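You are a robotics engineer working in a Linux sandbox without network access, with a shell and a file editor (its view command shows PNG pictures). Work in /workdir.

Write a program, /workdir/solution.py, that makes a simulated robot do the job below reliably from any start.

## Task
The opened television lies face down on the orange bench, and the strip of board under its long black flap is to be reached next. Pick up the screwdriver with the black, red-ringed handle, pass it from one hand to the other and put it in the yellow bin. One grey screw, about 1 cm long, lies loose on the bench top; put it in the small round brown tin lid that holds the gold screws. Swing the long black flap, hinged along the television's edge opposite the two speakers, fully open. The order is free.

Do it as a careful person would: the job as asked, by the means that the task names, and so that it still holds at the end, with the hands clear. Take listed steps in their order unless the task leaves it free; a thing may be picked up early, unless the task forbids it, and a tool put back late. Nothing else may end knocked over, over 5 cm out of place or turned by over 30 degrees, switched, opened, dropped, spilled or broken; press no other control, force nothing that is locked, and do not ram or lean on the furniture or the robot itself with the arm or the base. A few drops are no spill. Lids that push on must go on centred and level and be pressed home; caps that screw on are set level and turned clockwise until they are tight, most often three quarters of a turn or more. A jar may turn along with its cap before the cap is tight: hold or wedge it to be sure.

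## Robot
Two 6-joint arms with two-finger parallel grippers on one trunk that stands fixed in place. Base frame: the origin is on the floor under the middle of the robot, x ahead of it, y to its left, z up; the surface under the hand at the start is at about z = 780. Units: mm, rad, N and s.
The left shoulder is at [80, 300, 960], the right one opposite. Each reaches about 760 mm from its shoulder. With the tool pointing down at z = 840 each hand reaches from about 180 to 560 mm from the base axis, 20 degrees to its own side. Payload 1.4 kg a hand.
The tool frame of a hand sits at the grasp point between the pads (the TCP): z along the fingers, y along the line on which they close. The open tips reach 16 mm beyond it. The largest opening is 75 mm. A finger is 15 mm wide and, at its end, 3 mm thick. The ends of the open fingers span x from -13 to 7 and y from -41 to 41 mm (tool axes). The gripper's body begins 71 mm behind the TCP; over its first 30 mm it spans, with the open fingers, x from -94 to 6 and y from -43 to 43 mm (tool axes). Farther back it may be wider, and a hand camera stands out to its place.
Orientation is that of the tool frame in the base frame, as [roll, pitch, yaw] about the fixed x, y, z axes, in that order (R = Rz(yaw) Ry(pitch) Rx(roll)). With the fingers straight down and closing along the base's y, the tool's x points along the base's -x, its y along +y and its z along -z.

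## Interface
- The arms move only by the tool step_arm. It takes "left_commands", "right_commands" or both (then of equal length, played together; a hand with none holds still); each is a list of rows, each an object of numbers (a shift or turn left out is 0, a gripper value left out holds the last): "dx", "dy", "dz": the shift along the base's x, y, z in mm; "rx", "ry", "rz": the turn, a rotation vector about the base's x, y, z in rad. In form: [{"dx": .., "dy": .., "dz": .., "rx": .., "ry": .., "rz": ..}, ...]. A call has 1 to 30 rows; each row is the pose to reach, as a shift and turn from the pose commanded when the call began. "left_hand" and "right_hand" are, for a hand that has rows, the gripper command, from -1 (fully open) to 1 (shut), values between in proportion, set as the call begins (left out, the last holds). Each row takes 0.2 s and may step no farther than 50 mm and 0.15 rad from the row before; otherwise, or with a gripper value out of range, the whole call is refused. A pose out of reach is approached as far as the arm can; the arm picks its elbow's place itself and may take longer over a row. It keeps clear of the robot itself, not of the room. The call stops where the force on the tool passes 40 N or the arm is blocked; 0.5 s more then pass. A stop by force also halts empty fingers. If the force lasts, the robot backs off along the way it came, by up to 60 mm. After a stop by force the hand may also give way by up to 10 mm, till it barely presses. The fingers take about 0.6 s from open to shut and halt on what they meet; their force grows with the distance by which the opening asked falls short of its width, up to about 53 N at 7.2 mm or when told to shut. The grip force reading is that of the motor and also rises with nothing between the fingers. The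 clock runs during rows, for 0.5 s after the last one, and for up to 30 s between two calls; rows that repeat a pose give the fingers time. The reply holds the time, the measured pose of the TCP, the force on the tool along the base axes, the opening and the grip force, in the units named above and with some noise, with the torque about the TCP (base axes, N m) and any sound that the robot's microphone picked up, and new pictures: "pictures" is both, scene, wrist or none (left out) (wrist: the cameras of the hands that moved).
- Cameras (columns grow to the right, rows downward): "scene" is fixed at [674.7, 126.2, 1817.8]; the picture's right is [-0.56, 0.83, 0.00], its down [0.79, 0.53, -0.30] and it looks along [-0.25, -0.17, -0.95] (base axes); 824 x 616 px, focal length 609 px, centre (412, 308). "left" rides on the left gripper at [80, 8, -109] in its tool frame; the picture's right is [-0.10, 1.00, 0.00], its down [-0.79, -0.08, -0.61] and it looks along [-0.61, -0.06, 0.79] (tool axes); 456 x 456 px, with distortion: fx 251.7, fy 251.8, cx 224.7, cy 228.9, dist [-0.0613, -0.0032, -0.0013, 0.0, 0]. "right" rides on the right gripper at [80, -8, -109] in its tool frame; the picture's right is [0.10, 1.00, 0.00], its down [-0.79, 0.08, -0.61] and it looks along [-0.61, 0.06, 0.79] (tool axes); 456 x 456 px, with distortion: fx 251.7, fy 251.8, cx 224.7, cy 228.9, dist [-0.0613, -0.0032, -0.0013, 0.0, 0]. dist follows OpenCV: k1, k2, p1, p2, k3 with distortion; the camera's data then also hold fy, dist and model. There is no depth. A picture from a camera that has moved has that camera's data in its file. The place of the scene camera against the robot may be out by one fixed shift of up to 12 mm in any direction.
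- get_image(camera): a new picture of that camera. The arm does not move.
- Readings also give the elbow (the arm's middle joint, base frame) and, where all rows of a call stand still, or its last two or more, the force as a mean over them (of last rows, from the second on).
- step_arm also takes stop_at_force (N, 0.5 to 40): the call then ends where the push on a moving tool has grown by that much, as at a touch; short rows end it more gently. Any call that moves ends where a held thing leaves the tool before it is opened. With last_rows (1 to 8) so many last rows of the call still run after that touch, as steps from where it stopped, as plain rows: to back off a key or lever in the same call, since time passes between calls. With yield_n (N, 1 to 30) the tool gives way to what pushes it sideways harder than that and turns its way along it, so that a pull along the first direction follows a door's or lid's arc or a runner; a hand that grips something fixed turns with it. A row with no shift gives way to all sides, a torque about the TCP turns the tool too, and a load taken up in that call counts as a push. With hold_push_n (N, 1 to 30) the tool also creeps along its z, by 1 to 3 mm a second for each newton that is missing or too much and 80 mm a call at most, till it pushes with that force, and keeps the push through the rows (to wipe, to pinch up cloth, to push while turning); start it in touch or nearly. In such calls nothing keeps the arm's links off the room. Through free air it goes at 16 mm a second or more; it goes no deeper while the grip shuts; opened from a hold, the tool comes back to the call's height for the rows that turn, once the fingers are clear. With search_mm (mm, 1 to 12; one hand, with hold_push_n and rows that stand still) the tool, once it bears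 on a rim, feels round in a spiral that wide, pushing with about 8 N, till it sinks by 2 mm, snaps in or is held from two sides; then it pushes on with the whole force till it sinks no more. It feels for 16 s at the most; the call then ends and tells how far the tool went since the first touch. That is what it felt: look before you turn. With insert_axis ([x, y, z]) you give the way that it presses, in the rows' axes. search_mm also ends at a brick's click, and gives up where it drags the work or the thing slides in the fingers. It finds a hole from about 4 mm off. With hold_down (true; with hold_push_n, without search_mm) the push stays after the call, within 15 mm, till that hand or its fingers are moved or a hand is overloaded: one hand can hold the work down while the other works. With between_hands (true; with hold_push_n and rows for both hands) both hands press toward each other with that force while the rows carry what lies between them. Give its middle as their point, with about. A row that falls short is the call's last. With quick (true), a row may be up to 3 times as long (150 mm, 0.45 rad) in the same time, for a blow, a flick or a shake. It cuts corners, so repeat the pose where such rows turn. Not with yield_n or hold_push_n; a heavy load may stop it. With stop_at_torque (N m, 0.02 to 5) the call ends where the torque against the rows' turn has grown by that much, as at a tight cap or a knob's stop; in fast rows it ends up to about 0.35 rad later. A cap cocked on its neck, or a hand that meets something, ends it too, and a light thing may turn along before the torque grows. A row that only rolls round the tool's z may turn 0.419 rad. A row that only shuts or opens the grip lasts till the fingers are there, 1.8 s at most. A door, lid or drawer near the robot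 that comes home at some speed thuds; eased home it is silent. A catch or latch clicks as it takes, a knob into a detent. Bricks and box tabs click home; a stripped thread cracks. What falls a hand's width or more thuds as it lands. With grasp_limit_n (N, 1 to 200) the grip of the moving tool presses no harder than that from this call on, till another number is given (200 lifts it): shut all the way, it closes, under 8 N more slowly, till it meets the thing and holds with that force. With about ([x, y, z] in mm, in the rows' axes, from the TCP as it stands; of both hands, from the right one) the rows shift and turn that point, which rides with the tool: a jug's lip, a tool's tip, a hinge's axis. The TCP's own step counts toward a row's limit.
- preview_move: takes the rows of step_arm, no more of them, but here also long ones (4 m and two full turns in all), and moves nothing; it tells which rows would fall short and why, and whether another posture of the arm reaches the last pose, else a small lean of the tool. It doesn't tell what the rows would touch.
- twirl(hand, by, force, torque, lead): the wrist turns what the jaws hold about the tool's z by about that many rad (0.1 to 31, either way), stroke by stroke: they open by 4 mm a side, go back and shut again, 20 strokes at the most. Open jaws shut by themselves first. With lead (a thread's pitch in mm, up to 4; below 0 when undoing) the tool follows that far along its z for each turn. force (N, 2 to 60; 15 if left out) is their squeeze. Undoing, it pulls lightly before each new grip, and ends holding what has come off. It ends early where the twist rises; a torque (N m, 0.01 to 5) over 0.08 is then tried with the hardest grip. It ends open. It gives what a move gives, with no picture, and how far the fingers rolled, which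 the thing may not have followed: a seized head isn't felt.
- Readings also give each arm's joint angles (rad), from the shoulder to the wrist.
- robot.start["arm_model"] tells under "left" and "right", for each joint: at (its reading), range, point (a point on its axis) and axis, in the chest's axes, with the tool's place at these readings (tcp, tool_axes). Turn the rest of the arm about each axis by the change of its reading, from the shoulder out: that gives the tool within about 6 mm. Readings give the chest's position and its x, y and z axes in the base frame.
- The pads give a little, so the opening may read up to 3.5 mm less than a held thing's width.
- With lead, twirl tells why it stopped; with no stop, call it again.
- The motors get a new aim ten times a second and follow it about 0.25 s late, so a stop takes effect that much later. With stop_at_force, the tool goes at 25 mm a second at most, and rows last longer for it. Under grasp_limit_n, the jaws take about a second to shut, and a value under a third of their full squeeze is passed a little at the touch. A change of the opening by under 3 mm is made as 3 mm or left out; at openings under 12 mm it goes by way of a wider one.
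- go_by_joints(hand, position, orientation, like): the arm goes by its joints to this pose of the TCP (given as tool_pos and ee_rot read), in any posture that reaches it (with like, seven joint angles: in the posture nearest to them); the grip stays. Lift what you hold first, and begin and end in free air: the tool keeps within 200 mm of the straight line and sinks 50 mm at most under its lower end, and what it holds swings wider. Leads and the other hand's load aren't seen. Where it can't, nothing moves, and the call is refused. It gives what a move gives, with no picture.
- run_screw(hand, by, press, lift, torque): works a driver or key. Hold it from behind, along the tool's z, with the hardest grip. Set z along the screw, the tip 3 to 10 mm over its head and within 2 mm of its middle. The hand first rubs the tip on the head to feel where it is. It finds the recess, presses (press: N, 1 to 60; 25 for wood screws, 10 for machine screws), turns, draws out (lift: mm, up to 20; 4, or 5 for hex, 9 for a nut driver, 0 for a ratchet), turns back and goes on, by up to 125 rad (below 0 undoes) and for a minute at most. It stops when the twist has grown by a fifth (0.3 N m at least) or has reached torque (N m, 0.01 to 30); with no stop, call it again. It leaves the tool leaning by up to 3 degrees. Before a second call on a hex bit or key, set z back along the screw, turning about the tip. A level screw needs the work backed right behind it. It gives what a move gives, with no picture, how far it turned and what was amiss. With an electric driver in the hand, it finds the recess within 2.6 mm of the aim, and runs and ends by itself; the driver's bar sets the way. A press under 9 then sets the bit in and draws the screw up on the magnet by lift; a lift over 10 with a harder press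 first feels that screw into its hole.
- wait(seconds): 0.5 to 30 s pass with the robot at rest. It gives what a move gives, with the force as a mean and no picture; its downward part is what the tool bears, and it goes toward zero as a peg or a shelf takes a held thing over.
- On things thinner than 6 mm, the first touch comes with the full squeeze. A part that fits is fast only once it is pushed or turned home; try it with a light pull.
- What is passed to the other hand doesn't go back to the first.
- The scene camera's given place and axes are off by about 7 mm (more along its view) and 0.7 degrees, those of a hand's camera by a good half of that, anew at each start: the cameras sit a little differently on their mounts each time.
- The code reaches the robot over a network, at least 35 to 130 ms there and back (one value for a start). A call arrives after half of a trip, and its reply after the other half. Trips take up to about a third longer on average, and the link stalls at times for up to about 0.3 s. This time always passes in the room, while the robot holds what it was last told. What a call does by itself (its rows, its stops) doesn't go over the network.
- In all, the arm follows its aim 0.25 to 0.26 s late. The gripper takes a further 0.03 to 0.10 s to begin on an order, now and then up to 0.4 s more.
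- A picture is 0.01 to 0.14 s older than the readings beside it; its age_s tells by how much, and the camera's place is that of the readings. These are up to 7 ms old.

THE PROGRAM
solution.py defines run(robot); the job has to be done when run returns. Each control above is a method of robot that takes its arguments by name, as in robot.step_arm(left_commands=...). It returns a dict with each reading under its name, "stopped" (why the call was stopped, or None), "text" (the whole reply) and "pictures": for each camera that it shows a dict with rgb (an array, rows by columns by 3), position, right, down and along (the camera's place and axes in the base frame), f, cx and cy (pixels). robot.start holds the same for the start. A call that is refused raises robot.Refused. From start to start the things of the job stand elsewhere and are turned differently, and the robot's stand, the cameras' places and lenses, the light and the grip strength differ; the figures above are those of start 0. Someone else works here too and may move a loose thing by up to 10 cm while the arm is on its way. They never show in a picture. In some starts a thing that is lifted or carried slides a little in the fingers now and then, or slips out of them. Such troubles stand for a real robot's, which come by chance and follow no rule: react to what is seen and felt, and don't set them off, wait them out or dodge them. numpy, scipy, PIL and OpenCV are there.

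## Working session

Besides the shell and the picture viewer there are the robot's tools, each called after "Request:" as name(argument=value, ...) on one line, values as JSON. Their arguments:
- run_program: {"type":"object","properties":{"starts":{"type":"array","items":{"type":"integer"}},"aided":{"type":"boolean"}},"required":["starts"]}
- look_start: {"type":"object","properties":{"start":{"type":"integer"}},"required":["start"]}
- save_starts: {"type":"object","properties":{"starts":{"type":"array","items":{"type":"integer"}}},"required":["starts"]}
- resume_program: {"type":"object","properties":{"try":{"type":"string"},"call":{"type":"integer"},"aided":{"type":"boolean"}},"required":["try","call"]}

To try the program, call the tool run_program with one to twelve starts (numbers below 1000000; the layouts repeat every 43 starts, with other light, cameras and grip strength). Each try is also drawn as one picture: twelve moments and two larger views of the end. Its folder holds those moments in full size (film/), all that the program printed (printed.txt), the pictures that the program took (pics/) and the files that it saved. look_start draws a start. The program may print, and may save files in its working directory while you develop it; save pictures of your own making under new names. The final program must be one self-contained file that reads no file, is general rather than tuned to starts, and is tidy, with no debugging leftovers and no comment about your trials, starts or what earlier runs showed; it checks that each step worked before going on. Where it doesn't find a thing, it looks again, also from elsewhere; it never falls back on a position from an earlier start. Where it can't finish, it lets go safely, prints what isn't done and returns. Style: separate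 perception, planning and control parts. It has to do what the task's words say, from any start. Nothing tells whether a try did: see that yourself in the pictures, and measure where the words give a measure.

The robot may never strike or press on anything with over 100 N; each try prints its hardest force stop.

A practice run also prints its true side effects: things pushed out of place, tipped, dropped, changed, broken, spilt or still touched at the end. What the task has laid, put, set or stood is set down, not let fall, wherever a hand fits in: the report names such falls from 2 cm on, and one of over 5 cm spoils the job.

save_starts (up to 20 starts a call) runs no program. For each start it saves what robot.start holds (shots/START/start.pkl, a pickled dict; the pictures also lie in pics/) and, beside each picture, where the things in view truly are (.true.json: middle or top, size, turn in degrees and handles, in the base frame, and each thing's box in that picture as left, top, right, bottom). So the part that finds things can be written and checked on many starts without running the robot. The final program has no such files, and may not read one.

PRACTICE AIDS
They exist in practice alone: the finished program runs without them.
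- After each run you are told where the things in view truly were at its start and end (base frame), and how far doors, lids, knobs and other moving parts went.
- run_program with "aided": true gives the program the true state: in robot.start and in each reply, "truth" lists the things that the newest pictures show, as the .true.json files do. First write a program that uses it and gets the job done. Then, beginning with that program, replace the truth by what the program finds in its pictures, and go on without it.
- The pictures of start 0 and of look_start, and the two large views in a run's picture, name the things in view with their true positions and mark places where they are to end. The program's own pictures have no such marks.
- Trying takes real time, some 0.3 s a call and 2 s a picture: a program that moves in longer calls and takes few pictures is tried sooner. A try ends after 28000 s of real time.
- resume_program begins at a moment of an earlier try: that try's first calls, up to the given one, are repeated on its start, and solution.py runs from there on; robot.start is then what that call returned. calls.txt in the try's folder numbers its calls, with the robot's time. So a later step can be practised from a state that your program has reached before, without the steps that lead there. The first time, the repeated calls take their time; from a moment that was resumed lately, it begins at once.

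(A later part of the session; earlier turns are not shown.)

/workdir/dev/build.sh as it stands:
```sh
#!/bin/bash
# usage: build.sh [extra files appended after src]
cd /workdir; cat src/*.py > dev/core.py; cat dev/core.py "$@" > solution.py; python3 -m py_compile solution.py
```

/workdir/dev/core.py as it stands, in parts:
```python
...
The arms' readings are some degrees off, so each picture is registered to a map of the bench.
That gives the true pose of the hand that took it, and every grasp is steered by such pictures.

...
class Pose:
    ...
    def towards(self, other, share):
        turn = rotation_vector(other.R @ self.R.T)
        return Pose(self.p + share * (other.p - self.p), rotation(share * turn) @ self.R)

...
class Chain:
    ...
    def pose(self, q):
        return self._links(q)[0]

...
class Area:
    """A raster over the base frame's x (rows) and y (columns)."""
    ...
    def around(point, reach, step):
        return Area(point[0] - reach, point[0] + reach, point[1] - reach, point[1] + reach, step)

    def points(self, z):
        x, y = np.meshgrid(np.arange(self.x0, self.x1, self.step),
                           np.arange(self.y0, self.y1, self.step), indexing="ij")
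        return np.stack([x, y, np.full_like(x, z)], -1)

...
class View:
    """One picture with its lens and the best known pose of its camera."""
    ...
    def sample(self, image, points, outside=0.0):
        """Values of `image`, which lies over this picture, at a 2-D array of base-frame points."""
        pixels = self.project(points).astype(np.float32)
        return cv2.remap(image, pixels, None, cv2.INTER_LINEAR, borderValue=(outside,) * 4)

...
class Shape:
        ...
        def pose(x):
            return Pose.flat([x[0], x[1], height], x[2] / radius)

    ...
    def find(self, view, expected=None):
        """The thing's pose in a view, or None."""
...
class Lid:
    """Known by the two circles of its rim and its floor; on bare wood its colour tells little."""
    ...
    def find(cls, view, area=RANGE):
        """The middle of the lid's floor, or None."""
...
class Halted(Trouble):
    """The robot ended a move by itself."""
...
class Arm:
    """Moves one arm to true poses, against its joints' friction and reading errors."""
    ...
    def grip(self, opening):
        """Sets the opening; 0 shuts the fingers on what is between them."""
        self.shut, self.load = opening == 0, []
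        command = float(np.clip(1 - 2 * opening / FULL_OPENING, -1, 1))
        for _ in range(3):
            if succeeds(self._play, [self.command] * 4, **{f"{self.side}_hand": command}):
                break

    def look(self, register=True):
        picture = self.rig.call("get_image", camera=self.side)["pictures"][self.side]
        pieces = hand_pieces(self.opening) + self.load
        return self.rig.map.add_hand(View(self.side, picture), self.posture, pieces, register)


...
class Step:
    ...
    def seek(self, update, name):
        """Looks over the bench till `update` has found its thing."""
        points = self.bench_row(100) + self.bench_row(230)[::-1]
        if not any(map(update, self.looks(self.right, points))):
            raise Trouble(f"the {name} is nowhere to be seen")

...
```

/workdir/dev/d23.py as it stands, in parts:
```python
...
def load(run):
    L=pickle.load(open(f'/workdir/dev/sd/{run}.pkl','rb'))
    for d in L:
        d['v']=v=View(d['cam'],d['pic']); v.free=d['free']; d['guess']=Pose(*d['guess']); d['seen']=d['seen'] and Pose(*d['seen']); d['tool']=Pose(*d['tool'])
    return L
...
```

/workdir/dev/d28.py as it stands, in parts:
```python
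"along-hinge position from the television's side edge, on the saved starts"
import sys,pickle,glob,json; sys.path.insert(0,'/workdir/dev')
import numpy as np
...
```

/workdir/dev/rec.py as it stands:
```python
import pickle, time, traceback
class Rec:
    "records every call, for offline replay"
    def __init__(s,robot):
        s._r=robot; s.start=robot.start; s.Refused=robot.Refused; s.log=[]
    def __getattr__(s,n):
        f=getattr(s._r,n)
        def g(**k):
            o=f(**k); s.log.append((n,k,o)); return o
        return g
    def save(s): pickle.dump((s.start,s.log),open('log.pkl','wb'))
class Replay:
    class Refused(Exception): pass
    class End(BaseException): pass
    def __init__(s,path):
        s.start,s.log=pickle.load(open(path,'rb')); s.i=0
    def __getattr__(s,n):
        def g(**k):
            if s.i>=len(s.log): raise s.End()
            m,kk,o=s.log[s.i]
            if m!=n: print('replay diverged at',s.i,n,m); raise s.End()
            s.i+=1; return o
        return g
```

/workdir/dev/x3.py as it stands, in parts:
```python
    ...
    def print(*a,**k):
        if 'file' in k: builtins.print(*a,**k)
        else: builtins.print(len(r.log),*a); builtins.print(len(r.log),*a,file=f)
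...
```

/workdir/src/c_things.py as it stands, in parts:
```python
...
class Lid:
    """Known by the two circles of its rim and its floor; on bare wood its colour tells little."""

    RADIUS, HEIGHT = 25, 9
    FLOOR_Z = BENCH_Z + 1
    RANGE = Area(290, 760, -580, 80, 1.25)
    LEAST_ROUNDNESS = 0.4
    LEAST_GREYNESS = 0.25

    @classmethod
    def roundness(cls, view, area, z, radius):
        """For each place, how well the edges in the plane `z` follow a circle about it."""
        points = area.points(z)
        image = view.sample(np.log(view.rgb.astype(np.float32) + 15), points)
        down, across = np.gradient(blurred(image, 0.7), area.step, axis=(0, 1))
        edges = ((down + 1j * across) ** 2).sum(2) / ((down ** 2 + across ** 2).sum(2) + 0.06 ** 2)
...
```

```bash
cd /workdir; ls runs/021_start56/pics | grep png | sed -n 25,45p | tr '\n' ' '; python3 - <<'EOF'
import sys,pickle; sys.path.insert(0,'/workdir/dev')
from core import *
s,log=pickle.load(open('runs/021_start56/log.pkl','rb')); I=[]
for i in (61,63,69,72,75,77,79):
    n,k,o=log[i]
    if n!='get_image': print(i,n); continue
    v=View('right',o['pictures']['right']); p=Lid.find(v)
    if p is None: print(i,'none'); continue
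    im=v.sample(v.rgb,Area.around(p,30,.15).points(784))[:,:,::-1].astype(float); im=np.uint8(np.clip(im*90/np.median(im[100:300,100:300]),0,255))
    im=np.ascontiguousarray(im[:400,:400]); cv2.putText(im,str(i+1),(3,14),0,.5,(255,255,255)); I.append(im)
while len(I)%4: I.append(I[0]*0)
cv2.imwrite('v/m.png',np.vstack([np.hstack(I[i:i+4]) for i in range(0,len(I),4)]))
EOF
```

```text
070_right.png 074_scene.png 076_scene.png 077_right.png 079_right.png 086_right.png 089_right.png 093_right.png 095_right.png 098_right.png 100_scene.png 102_left.png 106_left.png 108_left.png 116_left.png 120_left.png 124_right.png 127_right.png 129_right.png 136_right.png 137_scene.png 
```

View /workdir/v/m.png

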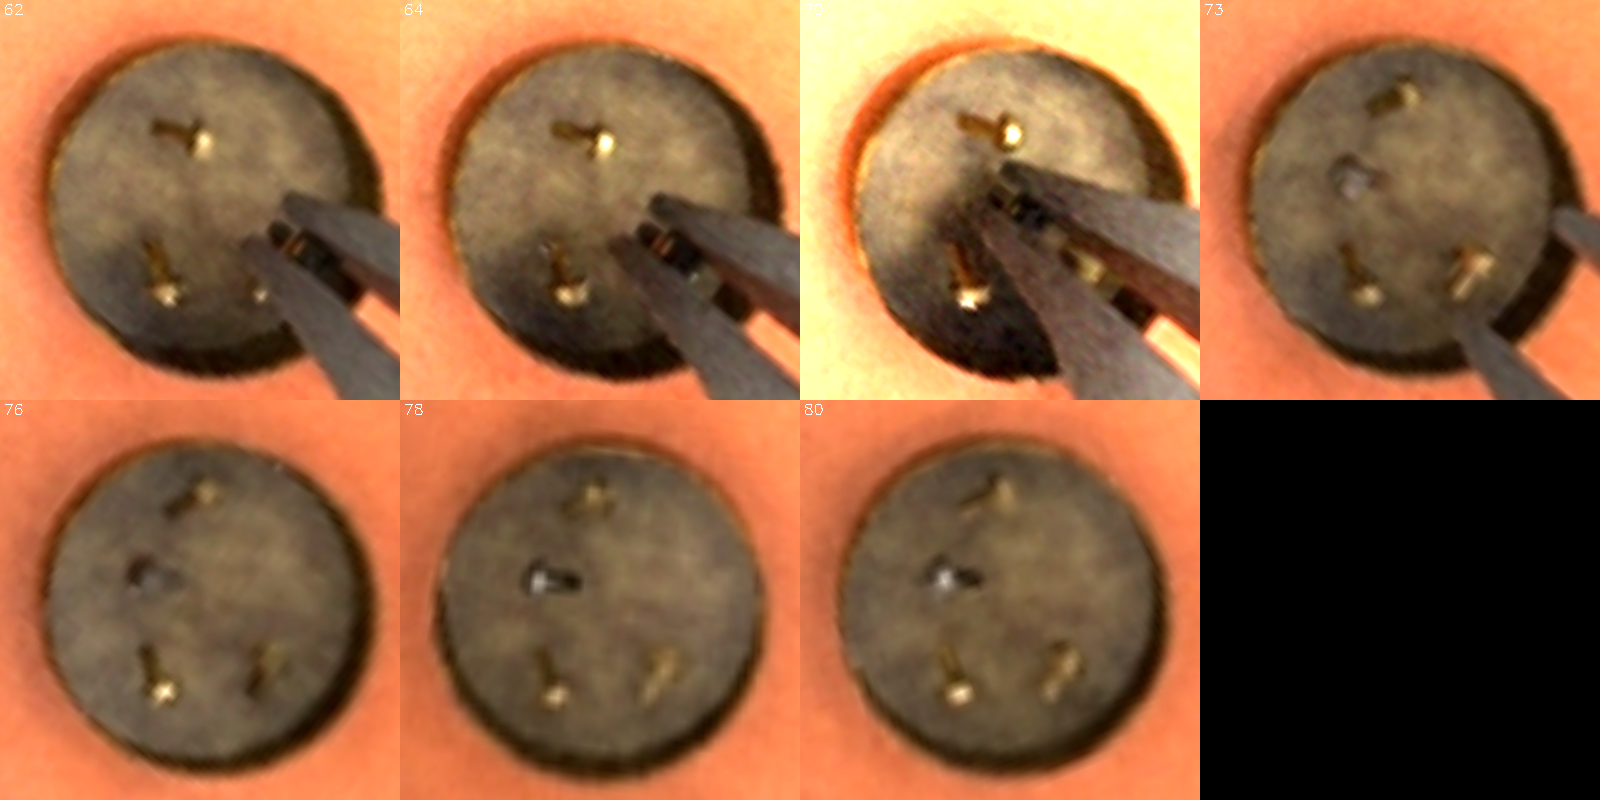

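```bash
cd /workdir; sed -i 's/LEAST_GREYNESS = 0.25/LEAST_GREYNESS = 0.22/' src/c_things.py; for d in runs/02[01]*; do echo "$(basename $d): $(grep -h 'inspect' $d/notes.txt | sed -E 's/^([0-9]+) +inspect ([0-9.]+) \[([^]]*)\] \(array\(\[([^]]*)\]\), array\(\[([^]]*)\].*/\2 (\4|\5)/' | tr -s ' ' | tr -d ',' | tr '\n' ' ')"; done | cut -c1-260; cat runs/021_start71/calls.txt | sed -n 1,6p | cut -c1-200
```

```text
020_start12: 17.1 (-16.4 -0.1 14. | 55.8 0.3 -13. ) 17.1 (-16.1 -1.9 13.3| 56.  1.1 -12.2) 14.4 (-64.9 0.5 37. | 52.5 -0.2 -22.9) 14.4 (-61.2 -1.4 38.7| 50.9 0.8 -26.2) 
020_start17: 17.5 (-16.8 0.1 13.7| 56.  0.9 -12. ) 17.5 (-16.2 -2.1 13.3| 55.9 2.1 -12.5) 14.9 (-64.1 -0.6 32.5| 52.7 0.9 -22.5) 14.9 (-63.9 -2.9 30.9| 52.8 2.3 -22.1) 
020_start23: 17.3 (-15.3 -0.2 13.3| 55.2 -1.9 -15.2) 17.3 (-14.4 -3.  13.2| 54.8 -0.3 -16.6) 14.4 (-64.7 1.6 36.9| 52.4 -0.8 -23.1) 14.4 (-63.3 0.7 35.4| 52.3 -0.4 -23.3) 
020_start27: 17.4 (-13.8 -0.6 13. | 54.9 -0.9 -16.2) 17.4 (-14.4 -1.9 12.5| 55.2 -0.5 -15.2) 14.4 (-65.  2.3 35.9| 52.4 -1.2 -23.2) 14.4 (-69.1 1.5 35.7| 53.4 -0.8 -20.8) 
020_start45: 16.8 (-18.5 0.1 12.7|56.7 -0.1 -8.5) 16.8 (-18.7 -1.8 11.4|56.9 0.6 -7.1) 17.2 (-19.9 -2.4 11.9|56.7 4.  -7.2) 17.2 (-19.7 -2.7 12.2|56.4 5.  -8.8) 11.2 (-63.7 1.  38.8| 51.2 -1.2 -25.6) 11.2 (-63.4 1.8 42.3| 50.5 -2.  -26.9) 
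020_start47: 17.2 (-15.  0.1 14.3| 54.3 0.2 -18.2) 17.2 (-12.5 -2.3 14.1| 53.4 1.8 -20.8) 14.5 (-63.3 -2.1 33.4| 52.8 2.1 -22.3) 14.5 (-60.6 -3.1 35.7| 51.5 2.4 -25. ) 
020_start56: 
020_start57: 17.5 (-16.5 0.1 13.7| 55.9 1.  -12.6) 17.5 (-16.2 -2.3 13.4| 55.8 2.1 -12.9) 15.0 (-64.  -2.1 32.6| 53.1 2.4 -21.3) 15.0 (-64.1 -3.3 32.5| 53.3 2.3 -21. ) 
021_start45: 17.2 (-16.1 0.  12. |56.6 -0.1 -9.1) 17.2 (-16.  -1.6 10.9|56.7 0.4 -8.5) 14.4 (-63.2 2.1 36.6| 51.6 -1.5 -24.9) 14.4 (-61.6 3.1 37.2| 50.8 -2.8 -26.4) 
021_start56: 17.5 (-14.4 -0.2 15.6| 55.3 0.6 -15. ) 17.5 (-14.3 -1.8 15.1| 55.3 1.3 -15. ) 15.0 (-65.  0.8 34.8| 52.9 -0.1 -22.1) 15.0 (-66.1 -0.4 36.4| 52.9 0.6 -22. ) 
021_start58: 17.3 (-15.  -1.2 14.4| 53.6 -0.2 -20.3) 17.3 (-14.4 -2.5 14.3| 53.3 0.4 -21. ) 14.6 (-61.2 1.8 34.7| 51.8 -0.7 -24.5) 14.6 (-67.3 0.6 37.1| 53.1 -0.4 -21.6) 
021_start61: 17.2 (-14.  -0.8 15.5| 53.4 -0.8 -20.6) 17.2 (-10.2 -2.5 16.3| 51.6 0.3 -24.9) 14.5 (-62.7 0.1 35.8| 52.1 0.5 -23.9) 14.3 (-63.5 -0.3 36.1| 52.1 0.3 -23.7) 
021_start62: 
021_start63: 17.4 (-15.2 0.  14.8| 55.  -0.6 -16.1) 17.4 (-15.4 -1.9 14.3| 55.1 0.2 -15.6) 14.5 (-62.9 5.1 33.7| 51.9 -3.1 -24.1) 14.5 (-62.  2.1 34.2| 51.5 -1.7 -25.1) 
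021_start65: 17.0 (-16.9 -0.1 11.5|56.5 -0.1 -9.5) 17.0 (-16.6 -1.8 10.8|56.5 0.5 -9.5) 14.3 (-61.9 1.2 32.8| 52.2 -0.3 -23.6) 14.3 (-67.6 -2.5 34.7| 52.9 2.  -21.9) 
021_start71: 17.2 (-16.5 -0.4 11.9|56.5 1.3 -9.5) 17.2 (-16.1 -1.9 11.1|56.4 2.1 -9.6) 14.3 (-64.2 0.8 33.3| 52.5 -0.2 -22.9) 14.3 (-62.1 3.5 35.8| 51.3 -2.1 -25.4) 14.3 (-62.2 4.4 36. | 51.3 -2.7 -25.4) 
1 1.1 s step_arm
2 4.3 s step_arm
3 5.4 s step_arm
4 8.7 s step_arm
5 8.8 s get_image
6 13.2 s step_arm
```

```bash
cd /workdir; cat > dev/x4.py <<'EOF'


import sys,fcntl; sys.path.insert(0,'/workdir/dev')
from rec import Rec
np.set_printoptions(precision=1,suppress=True,linewidth=200,legacy='1.25')
work=run
def pop():
    with open('/workdir/dev/queue.txt','r+') as q:
        fcntl.flock(q,fcntl.LOCK_EX); L=q.read().split('\n'); q.seek(0); q.truncate(); q.write('\n'.join(L[1:])); return L[0].split()
def run(robot):
    global note
    r=Rec(robot); f=open('notes.txt','w')
    def note(*a): print(len(r.log),*a,file=f,flush=True)
    import builtins
    global print
    def print(*a,**k):
        if 'file' in k: builtins.print(*a,**k)
        else: builtins.print(len(r.log),*a); builtins.print(len(r.log),*a,file=f)
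    # practice of the recovery: "side:thing:move:share" opens the fingers part way through the n-th move with that thing
    todo=[w.split(':') for w in pop()]; note('scenario',todo); move0=Arm.move; count={}
    def move(s,goal,speed=130.0,learn=True):
        if s.holding:
            key=(s.side,'sd' if s.load else 'screw'); count[key]=count.get(key,0)+1
            for t in todo:
                if (t[0],t[1])==key and int(t[2])==count[key]:
                    todo.remove(t); move0(s,s.pose.towards(goal,float(t[3])),speed,learn)
                    print('DROP',t,s.pose.tip); load=s.load; s.grip(s.opening+(14 if load else 6)); s.grip(0); s.load=load
                    raise Halted('the held thing left the tool')
        return move0(s,goal,speed,learn)
    Arm.move=move
    try: work(r)
    finally:
        r.save(); f.close()
EOF
dev/build.sh dev/x4.py
cat > dev/queue.txt <<'EOF'
right:screw:1:1.0 left:sd:1:1.0
right:screw:3:0.5 left:sd:3:0.9
right:screw:2:0.6 right:sd:1:0.9
right:screw:3:1.0 right:sd:2:0.5
right:sd:2:0.75
right:sd:2:0.25
EOF
```

```text
(no output)
```

Request:
run_program(starts=[62,71,46,49,50,51])

```text
start 62: the program ran to its end; ended at 630 s after 364 calls; force stops 0; side effects: none; picture: runs/022_start62/film.png
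truly, at the start (base frame, mm): black cross-head screwdriver middle [437.0, 86.0, 807.0], turned -150.0 degrees; salvage bin middle [515.0, -335.0, 817.0], turned 11.0 degrees; spare screw middle [470.0, -34.0, 784.0], turned -177.0 degrees; tin lid middle [570.0, -156.0, 784.0], turned 86.0 degrees; source board cover middle [638.0, 311.0, 808.0], turned to -0.0 degrees (shut 0.0, open 130.0); board screw middle [387.0, 288.0, 804.0], turned -85.0 degrees; speaker lead plug middle [396.0, 335.0, 808.0], turned 170.0 degrees; right speaker lead middle [377.0, 282.0, 803.0]; key lead plug middle [434.0, 339.0, 808.0], turned 169.0 degrees; key lead middle [388.0, 346.0, 802.0]; tape on the bracket middle [350.0, 292.0, 801.0], its own corners [[338.0, 331.0, 801.0], [345.0, 251.0, 801.0], [363.0, 253.0, 801.0], [355.0, 333.0, 801.0]], 100% lying open; backlight lead plug middle [455.0, 341.0, 808.0], turned 170.0 degrees; left speaker lead middle [364.0, 362.0, 806.0]; main board middle [461.0, 253.0, 812.0], turned 170.0 degrees; tape over the leads middle [445.0, 370.0, 800.0], its own corners [[410.0, 354.0, 799.0], [484.0, 370.0, 799.0], [481.0, 386.0, 799.0], [406.0, 370.0, 799.0]], 100% lying open; key and sensor board middle [319.0, 286.0, 795.0], turned -85.0 degrees
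truly, at the end (base frame, mm): black cross-head screwdriver middle [516.0, -336.0, 790.0], turned 100.0 degrees; salvage bin middle [514.0, -335.0, 817.0], turned 11.0 degrees; tin lid middle [570.0, -156.0, 784.0], turned 86.0 degrees; source board cover middle [673.0, 315.0, 813.0], turned to 130.0 degrees (shut 0.0, open 130.0); right speaker lead middle [380.0, 284.0, 803.0]; television bezel middle [487.0, 304.0, 789.0], turned -85.0 degrees; main board middle [464.0, 255.0, 812.0], turned 169.0 degrees; opened television middle [494.0, 304.0, 801.0], turned -85.0 degrees; right speaker middle [354.0, 159.0, 813.0], turned -85.0 degrees; ribbon strand middle [570.0, 285.0, 802.0]; ribbon strand middle [569.0, 280.0, 802.0]; ribbon strand middle [568.0, 276.0, 803.0]; ribbon strand middle [567.0, 272.0, 802.0]; ribbon strand middle [566.0, 268.0, 803.0]; tape on the ribbon middle [574.0, 265.0, 801.0], its own corners [[594.0, 298.0, 799.0], [541.0, 244.0, 799.0], [552.0, 233.0, 799.0], [604.0, 287.0, 800.0]], 100% lying open
truly, parts that move: source board cover turns from 0 (shut) to 130 (open) degrees: -0 at the start, -0 to 130 on the way, 130 at the end
59 DROP ['right', 'screw', '1', '1.0'] [464.5 -36.9 804.6]
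61 Halted: the held thing left the tool
113 Trouble: the fingers shut beside the screw
165 Trouble: the fingers shut beside the screw
249 DROP ['left', 'sd', '1', '1.0'] [475.7 108.8 829.4]
251 Halted: the held thing left the tool
364 Done.

start 71: the program ran to its end; ended at 792 s after 412 calls; force stops 0; side effects: none; picture: runs/022_start71/film.png
truly, at the start (base frame, mm): black cross-head screwdriver middle [437.0, 36.0, 807.0], turned -150.0 degrees; salvage bin middle [450.0, -320.0, 817.0], turned 0.0 degrees; spare screw middle [411.0, -117.0, 784.0], turned -46.0 degrees; tin lid middle [561.0, -282.0, 784.0], turned -74.0 degrees; source board cover middle [638.0, 261.0, 808.0], turned to -0.0 degrees (shut 0.0, open 130.0); speaker lead plug middle [396.0, 285.0, 808.0], turned 170.0 degrees; key lead middle [388.0, 296.0, 802.0]; key lead plug middle [434.0, 289.0, 808.0], turned 169.0 degrees; left speaker lead middle [364.0, 312.0, 806.0]; backlight lead plug middle [455.0, 291.0, 808.0], turned 170.0 degrees; tape over the leads middle [445.0, 320.0, 800.0], its own corners [[410.0, 304.0, 799.0], [484.0, 320.0, 799.0], [481.0, 336.0, 799.0], [406.0, 320.0, 799.0]], 100% lying open; board screw middle [387.0, 238.0, 804.0], turned -85.0 degrees; right speaker lead middle [377.0, 232.0, 803.0]; tape on the bracket middle [350.0, 242.0, 801.0], its own corners [[338.0, 281.0, 801.0], [345.0, 201.0, 801.0], [363.0, 203.0, 801.0], [355.0, 283.0, 801.0]], 100% lying open; left speaker middle [327.0, 354.0, 813.0], turned -85.0 degrees; television bezel middle [483.0, 252.0, 789.0], turned -85.0 degrees
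truly, at the end (base frame, mm): black cross-head screwdriver middle [451.0, -321.0, 790.0], turned 87.0 degrees; salvage bin middle [449.0, -320.0, 817.0], turned 0.0 degrees; tin lid middle [562.0, -282.0, 784.0], turned -74.0 degrees; source board cover middle [670.0, 265.0, 813.0], turned to 130.0 degrees (shut 0.0, open 130.0); left speaker middle [329.0, 354.0, 813.0], turned -85.0 degrees; backlight lead middle [411.0, 417.0, 801.0]; left speaker lead middle [365.0, 312.0, 806.0]; key lead middle [389.0, 297.0, 802.0]; speaker lead plug middle [398.0, 285.0, 808.0], turned 169.0 degrees; tape over the leads middle [446.0, 321.0, 800.0], its own corners [[411.0, 304.0, 799.0], [485.0, 320.0, 799.0], [482.0, 337.0, 799.0], [408.0, 321.0, 799.0]], 100% lying open; key lead plug middle [435.0, 289.0, 808.0], turned 169.0 degrees; tape on the bracket middle [351.0, 243.0, 801.0], its own corners [[339.0, 282.0, 801.0], [346.0, 202.0, 801.0], [364.0, 204.0, 801.0], [357.0, 283.0, 801.0]], 100% lying open; key and sensor board middle [320.0, 236.0, 795.0], turned -85.0 degrees; backlight lead plug middle [456.0, 291.0, 808.0], turned 169.0 degrees; right speaker lead middle [378.0, 233.0, 803.0]; television bezel middle [484.0, 253.0, 789.0], turned -85.0 degrees
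truly, parts that move: source board cover turns from 0 (shut) to 130 (open) degrees: -0 at the start, -0 to 130 on the way, 130 at the end
72 DROP ['right', 'screw', '3', '0.5'] [ 476.9 -201.8  865.7]
74 Halted: the held thing left the tool
125 Trouble: the fingers shut beside the screw
166 Trouble: the fingers shut beside the screw
217 Trouble: the fingers shut beside the screw
307 Halted: stopped in row 14 (left hand): the held thing left the tool; the commanded pose is now the measured one
412 Done.

start 46: the program ran to its end; ended at 339 s after 207 calls; force stops 1, the hardest at 40 N; side effects: none; picture: runs/022_start46/film.png
truly, at the start (base frame, mm): black cross-head screwdriver middle [437.0, 36.0, 807.0], turned -150.0 degrees; salvage bin middle [448.0, -426.0, 817.0], turned 112.0 degrees; spare screw middle [432.0, -267.0, 784.0], turned -75.0 degrees; tin lid middle [572.0, -217.0, 784.0], turned 88.0 degrees; source board cover middle [638.0, 261.0, 808.0], turned to -0.0 degrees (shut 0.0, open 130.0); speaker lead plug middle [396.0, 285.0, 808.0], turned 170.0 degrees; key lead middle [388.0, 296.0, 802.0]; key lead plug middle [434.0, 289.0, 808.0], turned 169.0 degrees; left speaker lead middle [364.0, 312.0, 806.0]; backlight lead plug middle [455.0, 291.0, 808.0], turned 170.0 degrees; tape over the leads middle [445.0, 320.0, 800.0], its own corners [[410.0, 304.0, 799.0], [484.0, 320.0, 799.0], [481.0, 336.0, 799.0], [406.0, 320.0, 799.0]], 100% lying open; board screw middle [387.0, 238.0, 804.0], turned -85.0 degrees; right speaker lead middle [377.0, 232.0, 803.0]; tape on the bracket middle [350.0, 242.0, 801.0], its own corners [[338.0, 281.0, 801.0], [345.0, 201.0, 801.0], [363.0, 203.0, 801.0], [355.0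, 283.0, 801.0]], 100% lying open; left speaker middle [327.0, 354.0, 813.0], turned -85.0 degrees; television bezel middle [483.0, 252.0, 789.0], turned -85.0 degrees
truly, at the end (base frame, mm): black cross-head screwdriver middle [444.0, -427.0, 790.0], turned -158.0 degrees; salvage bin middle [448.0, -426.0, 817.0], turned 112.0 degrees; tin lid middle [572.0, -217.0, 784.0], turned 88.0 degrees; source board cover middle [673.0, 265.0, 813.0], turned to 130.0 degrees (shut 0.0, open 130.0); left speaker middle [332.0, 356.0, 813.0], turned -85.0 degrees; backlight lead middle [414.0, 419.0, 801.0]; tape on the backlight lead middle [425.0, 452.0, 799.0], its own corners [[393.0, 433.0, 799.0], [461.0, 454.0, 799.0], [456.0, 471.0, 799.0], [388.0, 449.0, 799.0]], 100% lying open; left speaker lead middle [368.0, 314.0, 806.0]; key lead middle [392.0, 298.0, 802.0]; tape over the leads middle [449.0, 322.0, 800.0], its own corners [[414.0, 306.0, 799.0], [488.0, 321.0, 799.0], [485.0, 338.0, 799.0], [410.0, 322.0, 799.0]], 100% lying open; key lead plug middle [438.0, 290.0, 808.0], turned 168.0 degrees; tape on the bracket middle [354.0, 245.0, 801.0], its own corners [[341.0, 284.0, 801.0], [348.0, 204.0, 801.0], [366.0, 205.0, 801.0], [359.0, 285.0, 801.0]], 100% lying open; key and sensor board middle [322.0, 238.0, 795.0], turned -85.0 degrees; right speaker lead middle [380.0, 234.0, 803.0]; television bezel middle [487.0, 254.0, 789.0], turned -85.0 degrees; opened television middle [494.0, 254.0, 801.0], turned -85.0 degrees
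truly, parts that move: source board cover turns from 0 (shut) to 130 (open) degrees: -0 at the start, -0 to 130 on the way, 130 at the end
64 DROP ['right', 'screw', '3', '1.0'] [ 563.1 -217.1  808. ]
66 Halted: the held thing left the tool
86 Halted: stopped in row 1 (left hand): the force on the tool passed its limit at 40 N (the readings are from after the stop); the commanded pose is now the measured one
109 DROP ['right', 'sd', '2', '0.5'] [ 444.4 -192.   911.5]
111 Halted: the held thing left the tool
207 Done.

start 49: the program ran to its end; ended at 585 s after 299 calls; force stops 0; side effects: screwdriver was dropped, not set down; black cross-head screwdriver was let fall 5 cm into its place; picture: runs/022_start49/film.png
truly, at the start (base frame, mm): black cross-head screwdriver middle [437.0, 36.0, 807.0], turned -150.0 degrees; salvage bin middle [450.0, -320.0, 817.0], turned 0.0 degrees; tin lid middle [561.0, -331.0, 784.0], turned -14.0 degrees; source board cover middle [638.0, 261.0, 808.0], turned to -0.0 degrees (shut 0.0, open 130.0); speaker lead plug middle [396.0, 285.0, 808.0], turned 170.0 degrees; key lead middle [388.0, 296.0, 802.0]; key lead plug middle [434.0, 289.0, 808.0], turned 169.0 degrees; left speaker lead middle [364.0, 312.0, 806.0]; backlight lead plug middle [455.0, 291.0, 808.0], turned 170.0 degrees; tape over the leads middle [445.0, 320.0, 800.0], its own corners [[410.0, 304.0, 799.0], [484.0, 320.0, 799.0], [481.0, 336.0, 799.0], [406.0, 320.0, 799.0]], 100% lying open; board screw middle [387.0, 238.0, 804.0], turned -85.0 degrees; right speaker lead middle [377.0, 232.0, 803.0]; tape on the bracket middle [350.0, 242.0, 801.0], its own corners [[338.0, 281.0, 801.0], [345.0, 201.0, 801.0], [363.0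, 203.0, 801.0], [355.0, 283.0, 801.0]], 100% lying open; left speaker middle [327.0, 354.0, 813.0], turned -85.0 degrees; television bezel middle [483.0, 252.0, 789.0], turned -85.0 degrees; key and sensor board middle [319.0, 236.0, 795.0], turned -85.0 degrees
truly, at the end (base frame, mm): black cross-head screwdriver middle [416.0, -250.0, 832.0], turned 149.0 degrees; salvage bin middle [450.0, -320.0, 817.0], turned 0.0 degrees; tin lid middle [561.0, -331.0, 784.0], turned -14.0 degrees; source board cover middle [672.0, 265.0, 813.0], turned to 130.0 degrees (shut 0.0, open 130.0); left speaker middle [331.0, 356.0, 813.0], turned -85.0 degrees; backlight lead middle [413.0, 418.0, 801.0]; tape on the backlight lead middle [423.0, 452.0, 799.0], its own corners [[392.0, 433.0, 799.0], [460.0, 454.0, 799.0], [455.0, 470.0, 799.0], [387.0, 449.0, 799.0]], 100% lying open; left speaker lead middle [367.0, 314.0, 806.0]; key lead middle [391.0, 298.0, 802.0]; speaker lead plug middle [399.0, 286.0, 808.0], turned 169.0 degrees; tape over the leads middle [448.0, 322.0, 800.0], its own corners [[413.0, 305.0, 799.0], [487.0, 321.0, 799.0], [484.0, 337.0, 799.0], [409.0, 322.0, 799.0]], 100% lying open; key lead plug middle [437.0, 290.0, 808.0], turned 168.0 degrees; tape on the bracket middle [353.0, 244.0, 801.0], its own corners [[340.0, 283.0, 801.0], [348.0, 203.0, 801.0], [365.0, 205.0, 801.0], [358.0, 284.0, 801.0]], 100% lying open; key and sensor board middle [322.0, 238.0, 795.0], turned -85.0 degrees; backlight lead plug middle [458.0, 292.0, 808.0], turned 169.0 degrees; right speaker lead middle [379.0, 234.0, 803.0]
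truly, parts that move: source board cover turns from 0 (shut) to 130 (open) degrees: -0 at the start, -0 to 130 on the way, 130 at the end
126 Trouble: the screwdriver had to be turned round
164 DROP ['right', 'sd', '2', '0.75'] [ 441.4 -235.2  910. ]
166 Halted: the held thing left the tool
178 Trouble: the screwdriver is not where it was seen
189 Trouble: the screwdriver is not where it was seen
206 Trouble: the screwdriver is not where it was seen
217 Trouble: the screwdriver is not where it was seen
228 Trouble: the screwdriver is not where it was seen
246 Trouble: the screwdriver is not where it was seen
299 Not done: the screwdriver is not in the yellow bin.

start 50: the program ran to its end; ended at 426 s after 253 calls; force stops 0; side effects: none; picture: runs/022_start50/film.png
truly, at the start (base frame, mm): black cross-head screwdriver middle [437.0, 36.0, 807.0], turned -150.0 degrees; salvage bin middle [484.0, -406.0, 817.0], turned 47.0 degrees; spare screw middle [425.0, -215.0, 784.0], turned 38.0 degrees; tin lid middle [504.0, -230.0, 784.0], turned 176.0 degrees; source board cover middle [638.0, 261.0, 808.0], turned to -0.0 degrees (shut 0.0, open 130.0); speaker lead plug middle [396.0, 285.0, 808.0], turned 170.0 degrees; key lead middle [388.0, 296.0, 802.0]; key lead plug middle [434.0, 289.0, 808.0], turned 169.0 degrees; left speaker lead middle [364.0, 312.0, 806.0]; backlight lead plug middle [455.0, 291.0, 808.0], turned 170.0 degrees; tape over the leads middle [445.0, 320.0, 800.0], its own corners [[410.0, 304.0, 799.0], [484.0, 320.0, 799.0], [481.0, 336.0, 799.0], [406.0, 320.0, 799.0]], 100% lying open; board screw middle [387.0, 238.0, 804.0], turned -85.0 degrees; right speaker lead middle [377.0, 232.0, 803.0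]; tape on the bracket middle [350.0, 242.0, 801.0], its own corners [[338.0, 281.0, 801.0], [345.0, 201.0, 801.0], [363.0, 203.0, 801.0], [355.0, 283.0, 801.0]], 100% lying open; left speaker middle [327.0, 354.0, 813.0], turned -85.0 degrees; television bezel middle [483.0, 252.0, 789.0], turned -85.0 degrees
truly, at the end (base frame, mm): black cross-head screwdriver middle [497.0, -414.0, 790.0], turned -43.0 degrees; salvage bin middle [484.0, -406.0, 817.0], turned 47.0 degrees; tin lid middle [504.0, -230.0, 784.0], turned 176.0 degrees; source board cover middle [670.0, 264.0, 813.0], turned to 130.0 degrees (shut 0.0, open 130.0); left speaker middle [328.0, 355.0, 813.0], turned -85.0 degrees; backlight lead middle [410.0, 417.0, 801.0]; tape on the backlight lead middle [421.0, 450.0, 799.0], its own corners [[389.0, 432.0, 799.0], [457.0, 453.0, 799.0], [452.0, 469.0, 799.0], [384.0, 448.0, 799.0]], 100% lying open; left speaker lead middle [364.0, 312.0, 806.0]; key lead middle [388.0, 297.0, 802.0]; speaker lead plug middle [397.0, 286.0, 808.0], turned 169.0 degrees; tape over the leads middle [446.0, 321.0, 800.0], its own corners [[411.0, 304.0, 799.0], [485.0, 320.0, 799.0], [482.0, 337.0, 799.0], [407.0, 321.0, 799.0]], 100% lying open; key lead plug middle [435.0, 289.0, 808.0], turned 168.0 degrees; tape on the bracket middle [351.0, 243.0, 801.0], its own corners [[338.0, 282.0, 801.0], [346.0, 202.0, 801.0], [364.0, 204.0, 801.0], [356.0, 283.0, 801.0]], 100% lying open; key and sensor board middle [319.0, 237.0, 795.0], turned -85.0 degrees; right speaker lead middle [377.0, 233.0, 803.0]; television bezel middle [484.0, 253.0, 789.0], turned -85.0 degrees
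truly, parts that move: source board cover turns from 0 (shut) to 130 (open) degrees: -0 at the start, -0 to 130 on the way, 130 at the end
60 DROP ['right', 'screw', '2', '0.6'] [ 468.6 -213.   806.1]
62 Halted: the held thing left the tool
160 DROP ['right', 'sd', '1', '0.9'] [450.6  52.1 902.2]
162 Halted: the held thing left the tool
253 Done.

start 51: the program ran to its end; ended at 499 s after 288 calls; force stops 0; side effects: screwdriver was dropped, not set down; black cross-head screwdriver was let fall 9 cm into its place; picture: runs/022_start51/film.png
truly, at the start (base frame, mm): black cross-head screwdriver middle [437.0, -14.0, 807.0], turned -150.0 degrees; salvage bin middle [448.0, -408.0, 817.0], turned 21.0 degrees; spare screw middle [396.0, -166.0, 784.0], turned -113.0 degrees; tin lid middle [433.0, -243.0, 784.0], turned 77.0 degrees; source board cover middle [638.0, 211.0, 808.0], turned to -0.0 degrees (shut 0.0, open 130.0); left speaker lead middle [364.0, 262.0, 806.0]; key lead middle [388.0, 246.0, 802.0]; speaker lead plug middle [396.0, 235.0, 808.0], turned 170.0 degrees; left speaker middle [327.0, 304.0, 813.0], turned -85.0 degrees; tape over the leads middle [445.0, 270.0, 800.0], its own corners [[410.0, 254.0, 799.0], [484.0, 270.0, 799.0], [481.0, 286.0, 799.0], [406.0, 270.0, 799.0]], 100% lying open; key lead plug middle [434.0, 239.0, 808.0], turned 169.0 degrees; backlight lead middle [409.0, 367.0, 801.0]; spare screw middle [424.0, -251.0, 786.0], turned 151.0 degrees; backlight lead plug middle [455.0, 241.0, 808.0], turned 170.0 degrees; spare screw middle [439.0, -255.0, 786.0], turned 172.0 degrees; spare screw middle [432.0, -232.0, 786.0], turned -149.0 degrees
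truly, at the end (base frame, mm): black cross-head screwdriver middle [429.0, -83.0, 788.0], turned -176.0 degrees; salvage bin middle [462.0, -472.0, 817.0], turned 19.0 degrees; spare screw middle [431.0, -244.0, 788.0], turned -125.0 degrees; tin lid middle [433.0, -243.0, 784.0], turned 77.0 degrees; source board cover middle [670.0, 217.0, 813.0], turned to 130.0 degrees (shut 0.0, open 130.0); left speaker middle [329.0, 308.0, 813.0], turned -85.0 degrees; tape on the backlight lead middle [421.0, 404.0, 799.0], its own corners [[390.0, 385.0, 799.0], [458.0, 406.0, 799.0], [453.0, 422.0, 799.0], [385.0, 401.0, 799.0]], 100% lying open; backlight lead middle [411.0, 370.0, 801.0]; left speaker lead middle [365.0, 266.0, 806.0]; key lead middle [389.0, 250.0, 802.0]; speaker lead plug middle [397.0, 239.0, 808.0], turned 169.0 degrees; tape over the leads middle [446.0, 274.0, 800.0], its own corners [[411.0, 257.0, 799.0], [485.0, 273.0, 799.0], [482.0, 290.0, 799.0], [407.0, 274.0, 799.0]], 100% lying open; spare screw middle [421.0, -250.0, 786.0], turned 164.0 degrees; key lead plug middle [435.0, 242.0, 808.0], turned 169.0 degrees; tape on the bracket middle [351.0, 196.0, 801.0], its own corners [[338.0, 235.0, 801.0], [346.0, 155.0, 801.0], [364.0, 157.0, 801.0], [356.0, 237.0, 801.0]], 100% lying open; spare screw middle [439.0, -258.0, 786.0], turned 174.0 degrees
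truly, parts that move: source board cover turns from 0 (shut) to 130 (open) degrees: -0 at the start, -0 to 130 on the way, 130 at the end
114 DROP ['right', 'sd', '2', '0.25'] [ 476.7 -128.8  914.6]
116 Halted: the held thing left the tool
134 Trouble: the fingers missed the screwdriver's handle
152 Trouble: the fingers missed the screwdriver's handle
171 Trouble: the fingers missed the screwdriver's handle
190 Trouble: the fingers missed the screwdriver's handle
209 Trouble: the fingers missed the screwdriver's handle
227 Trouble: the fingers missed the screwdriver's handle
236 Trouble: the screwdriver is not where it was seen
288 Not done: the screwdriver is not in the yellow bin.
```

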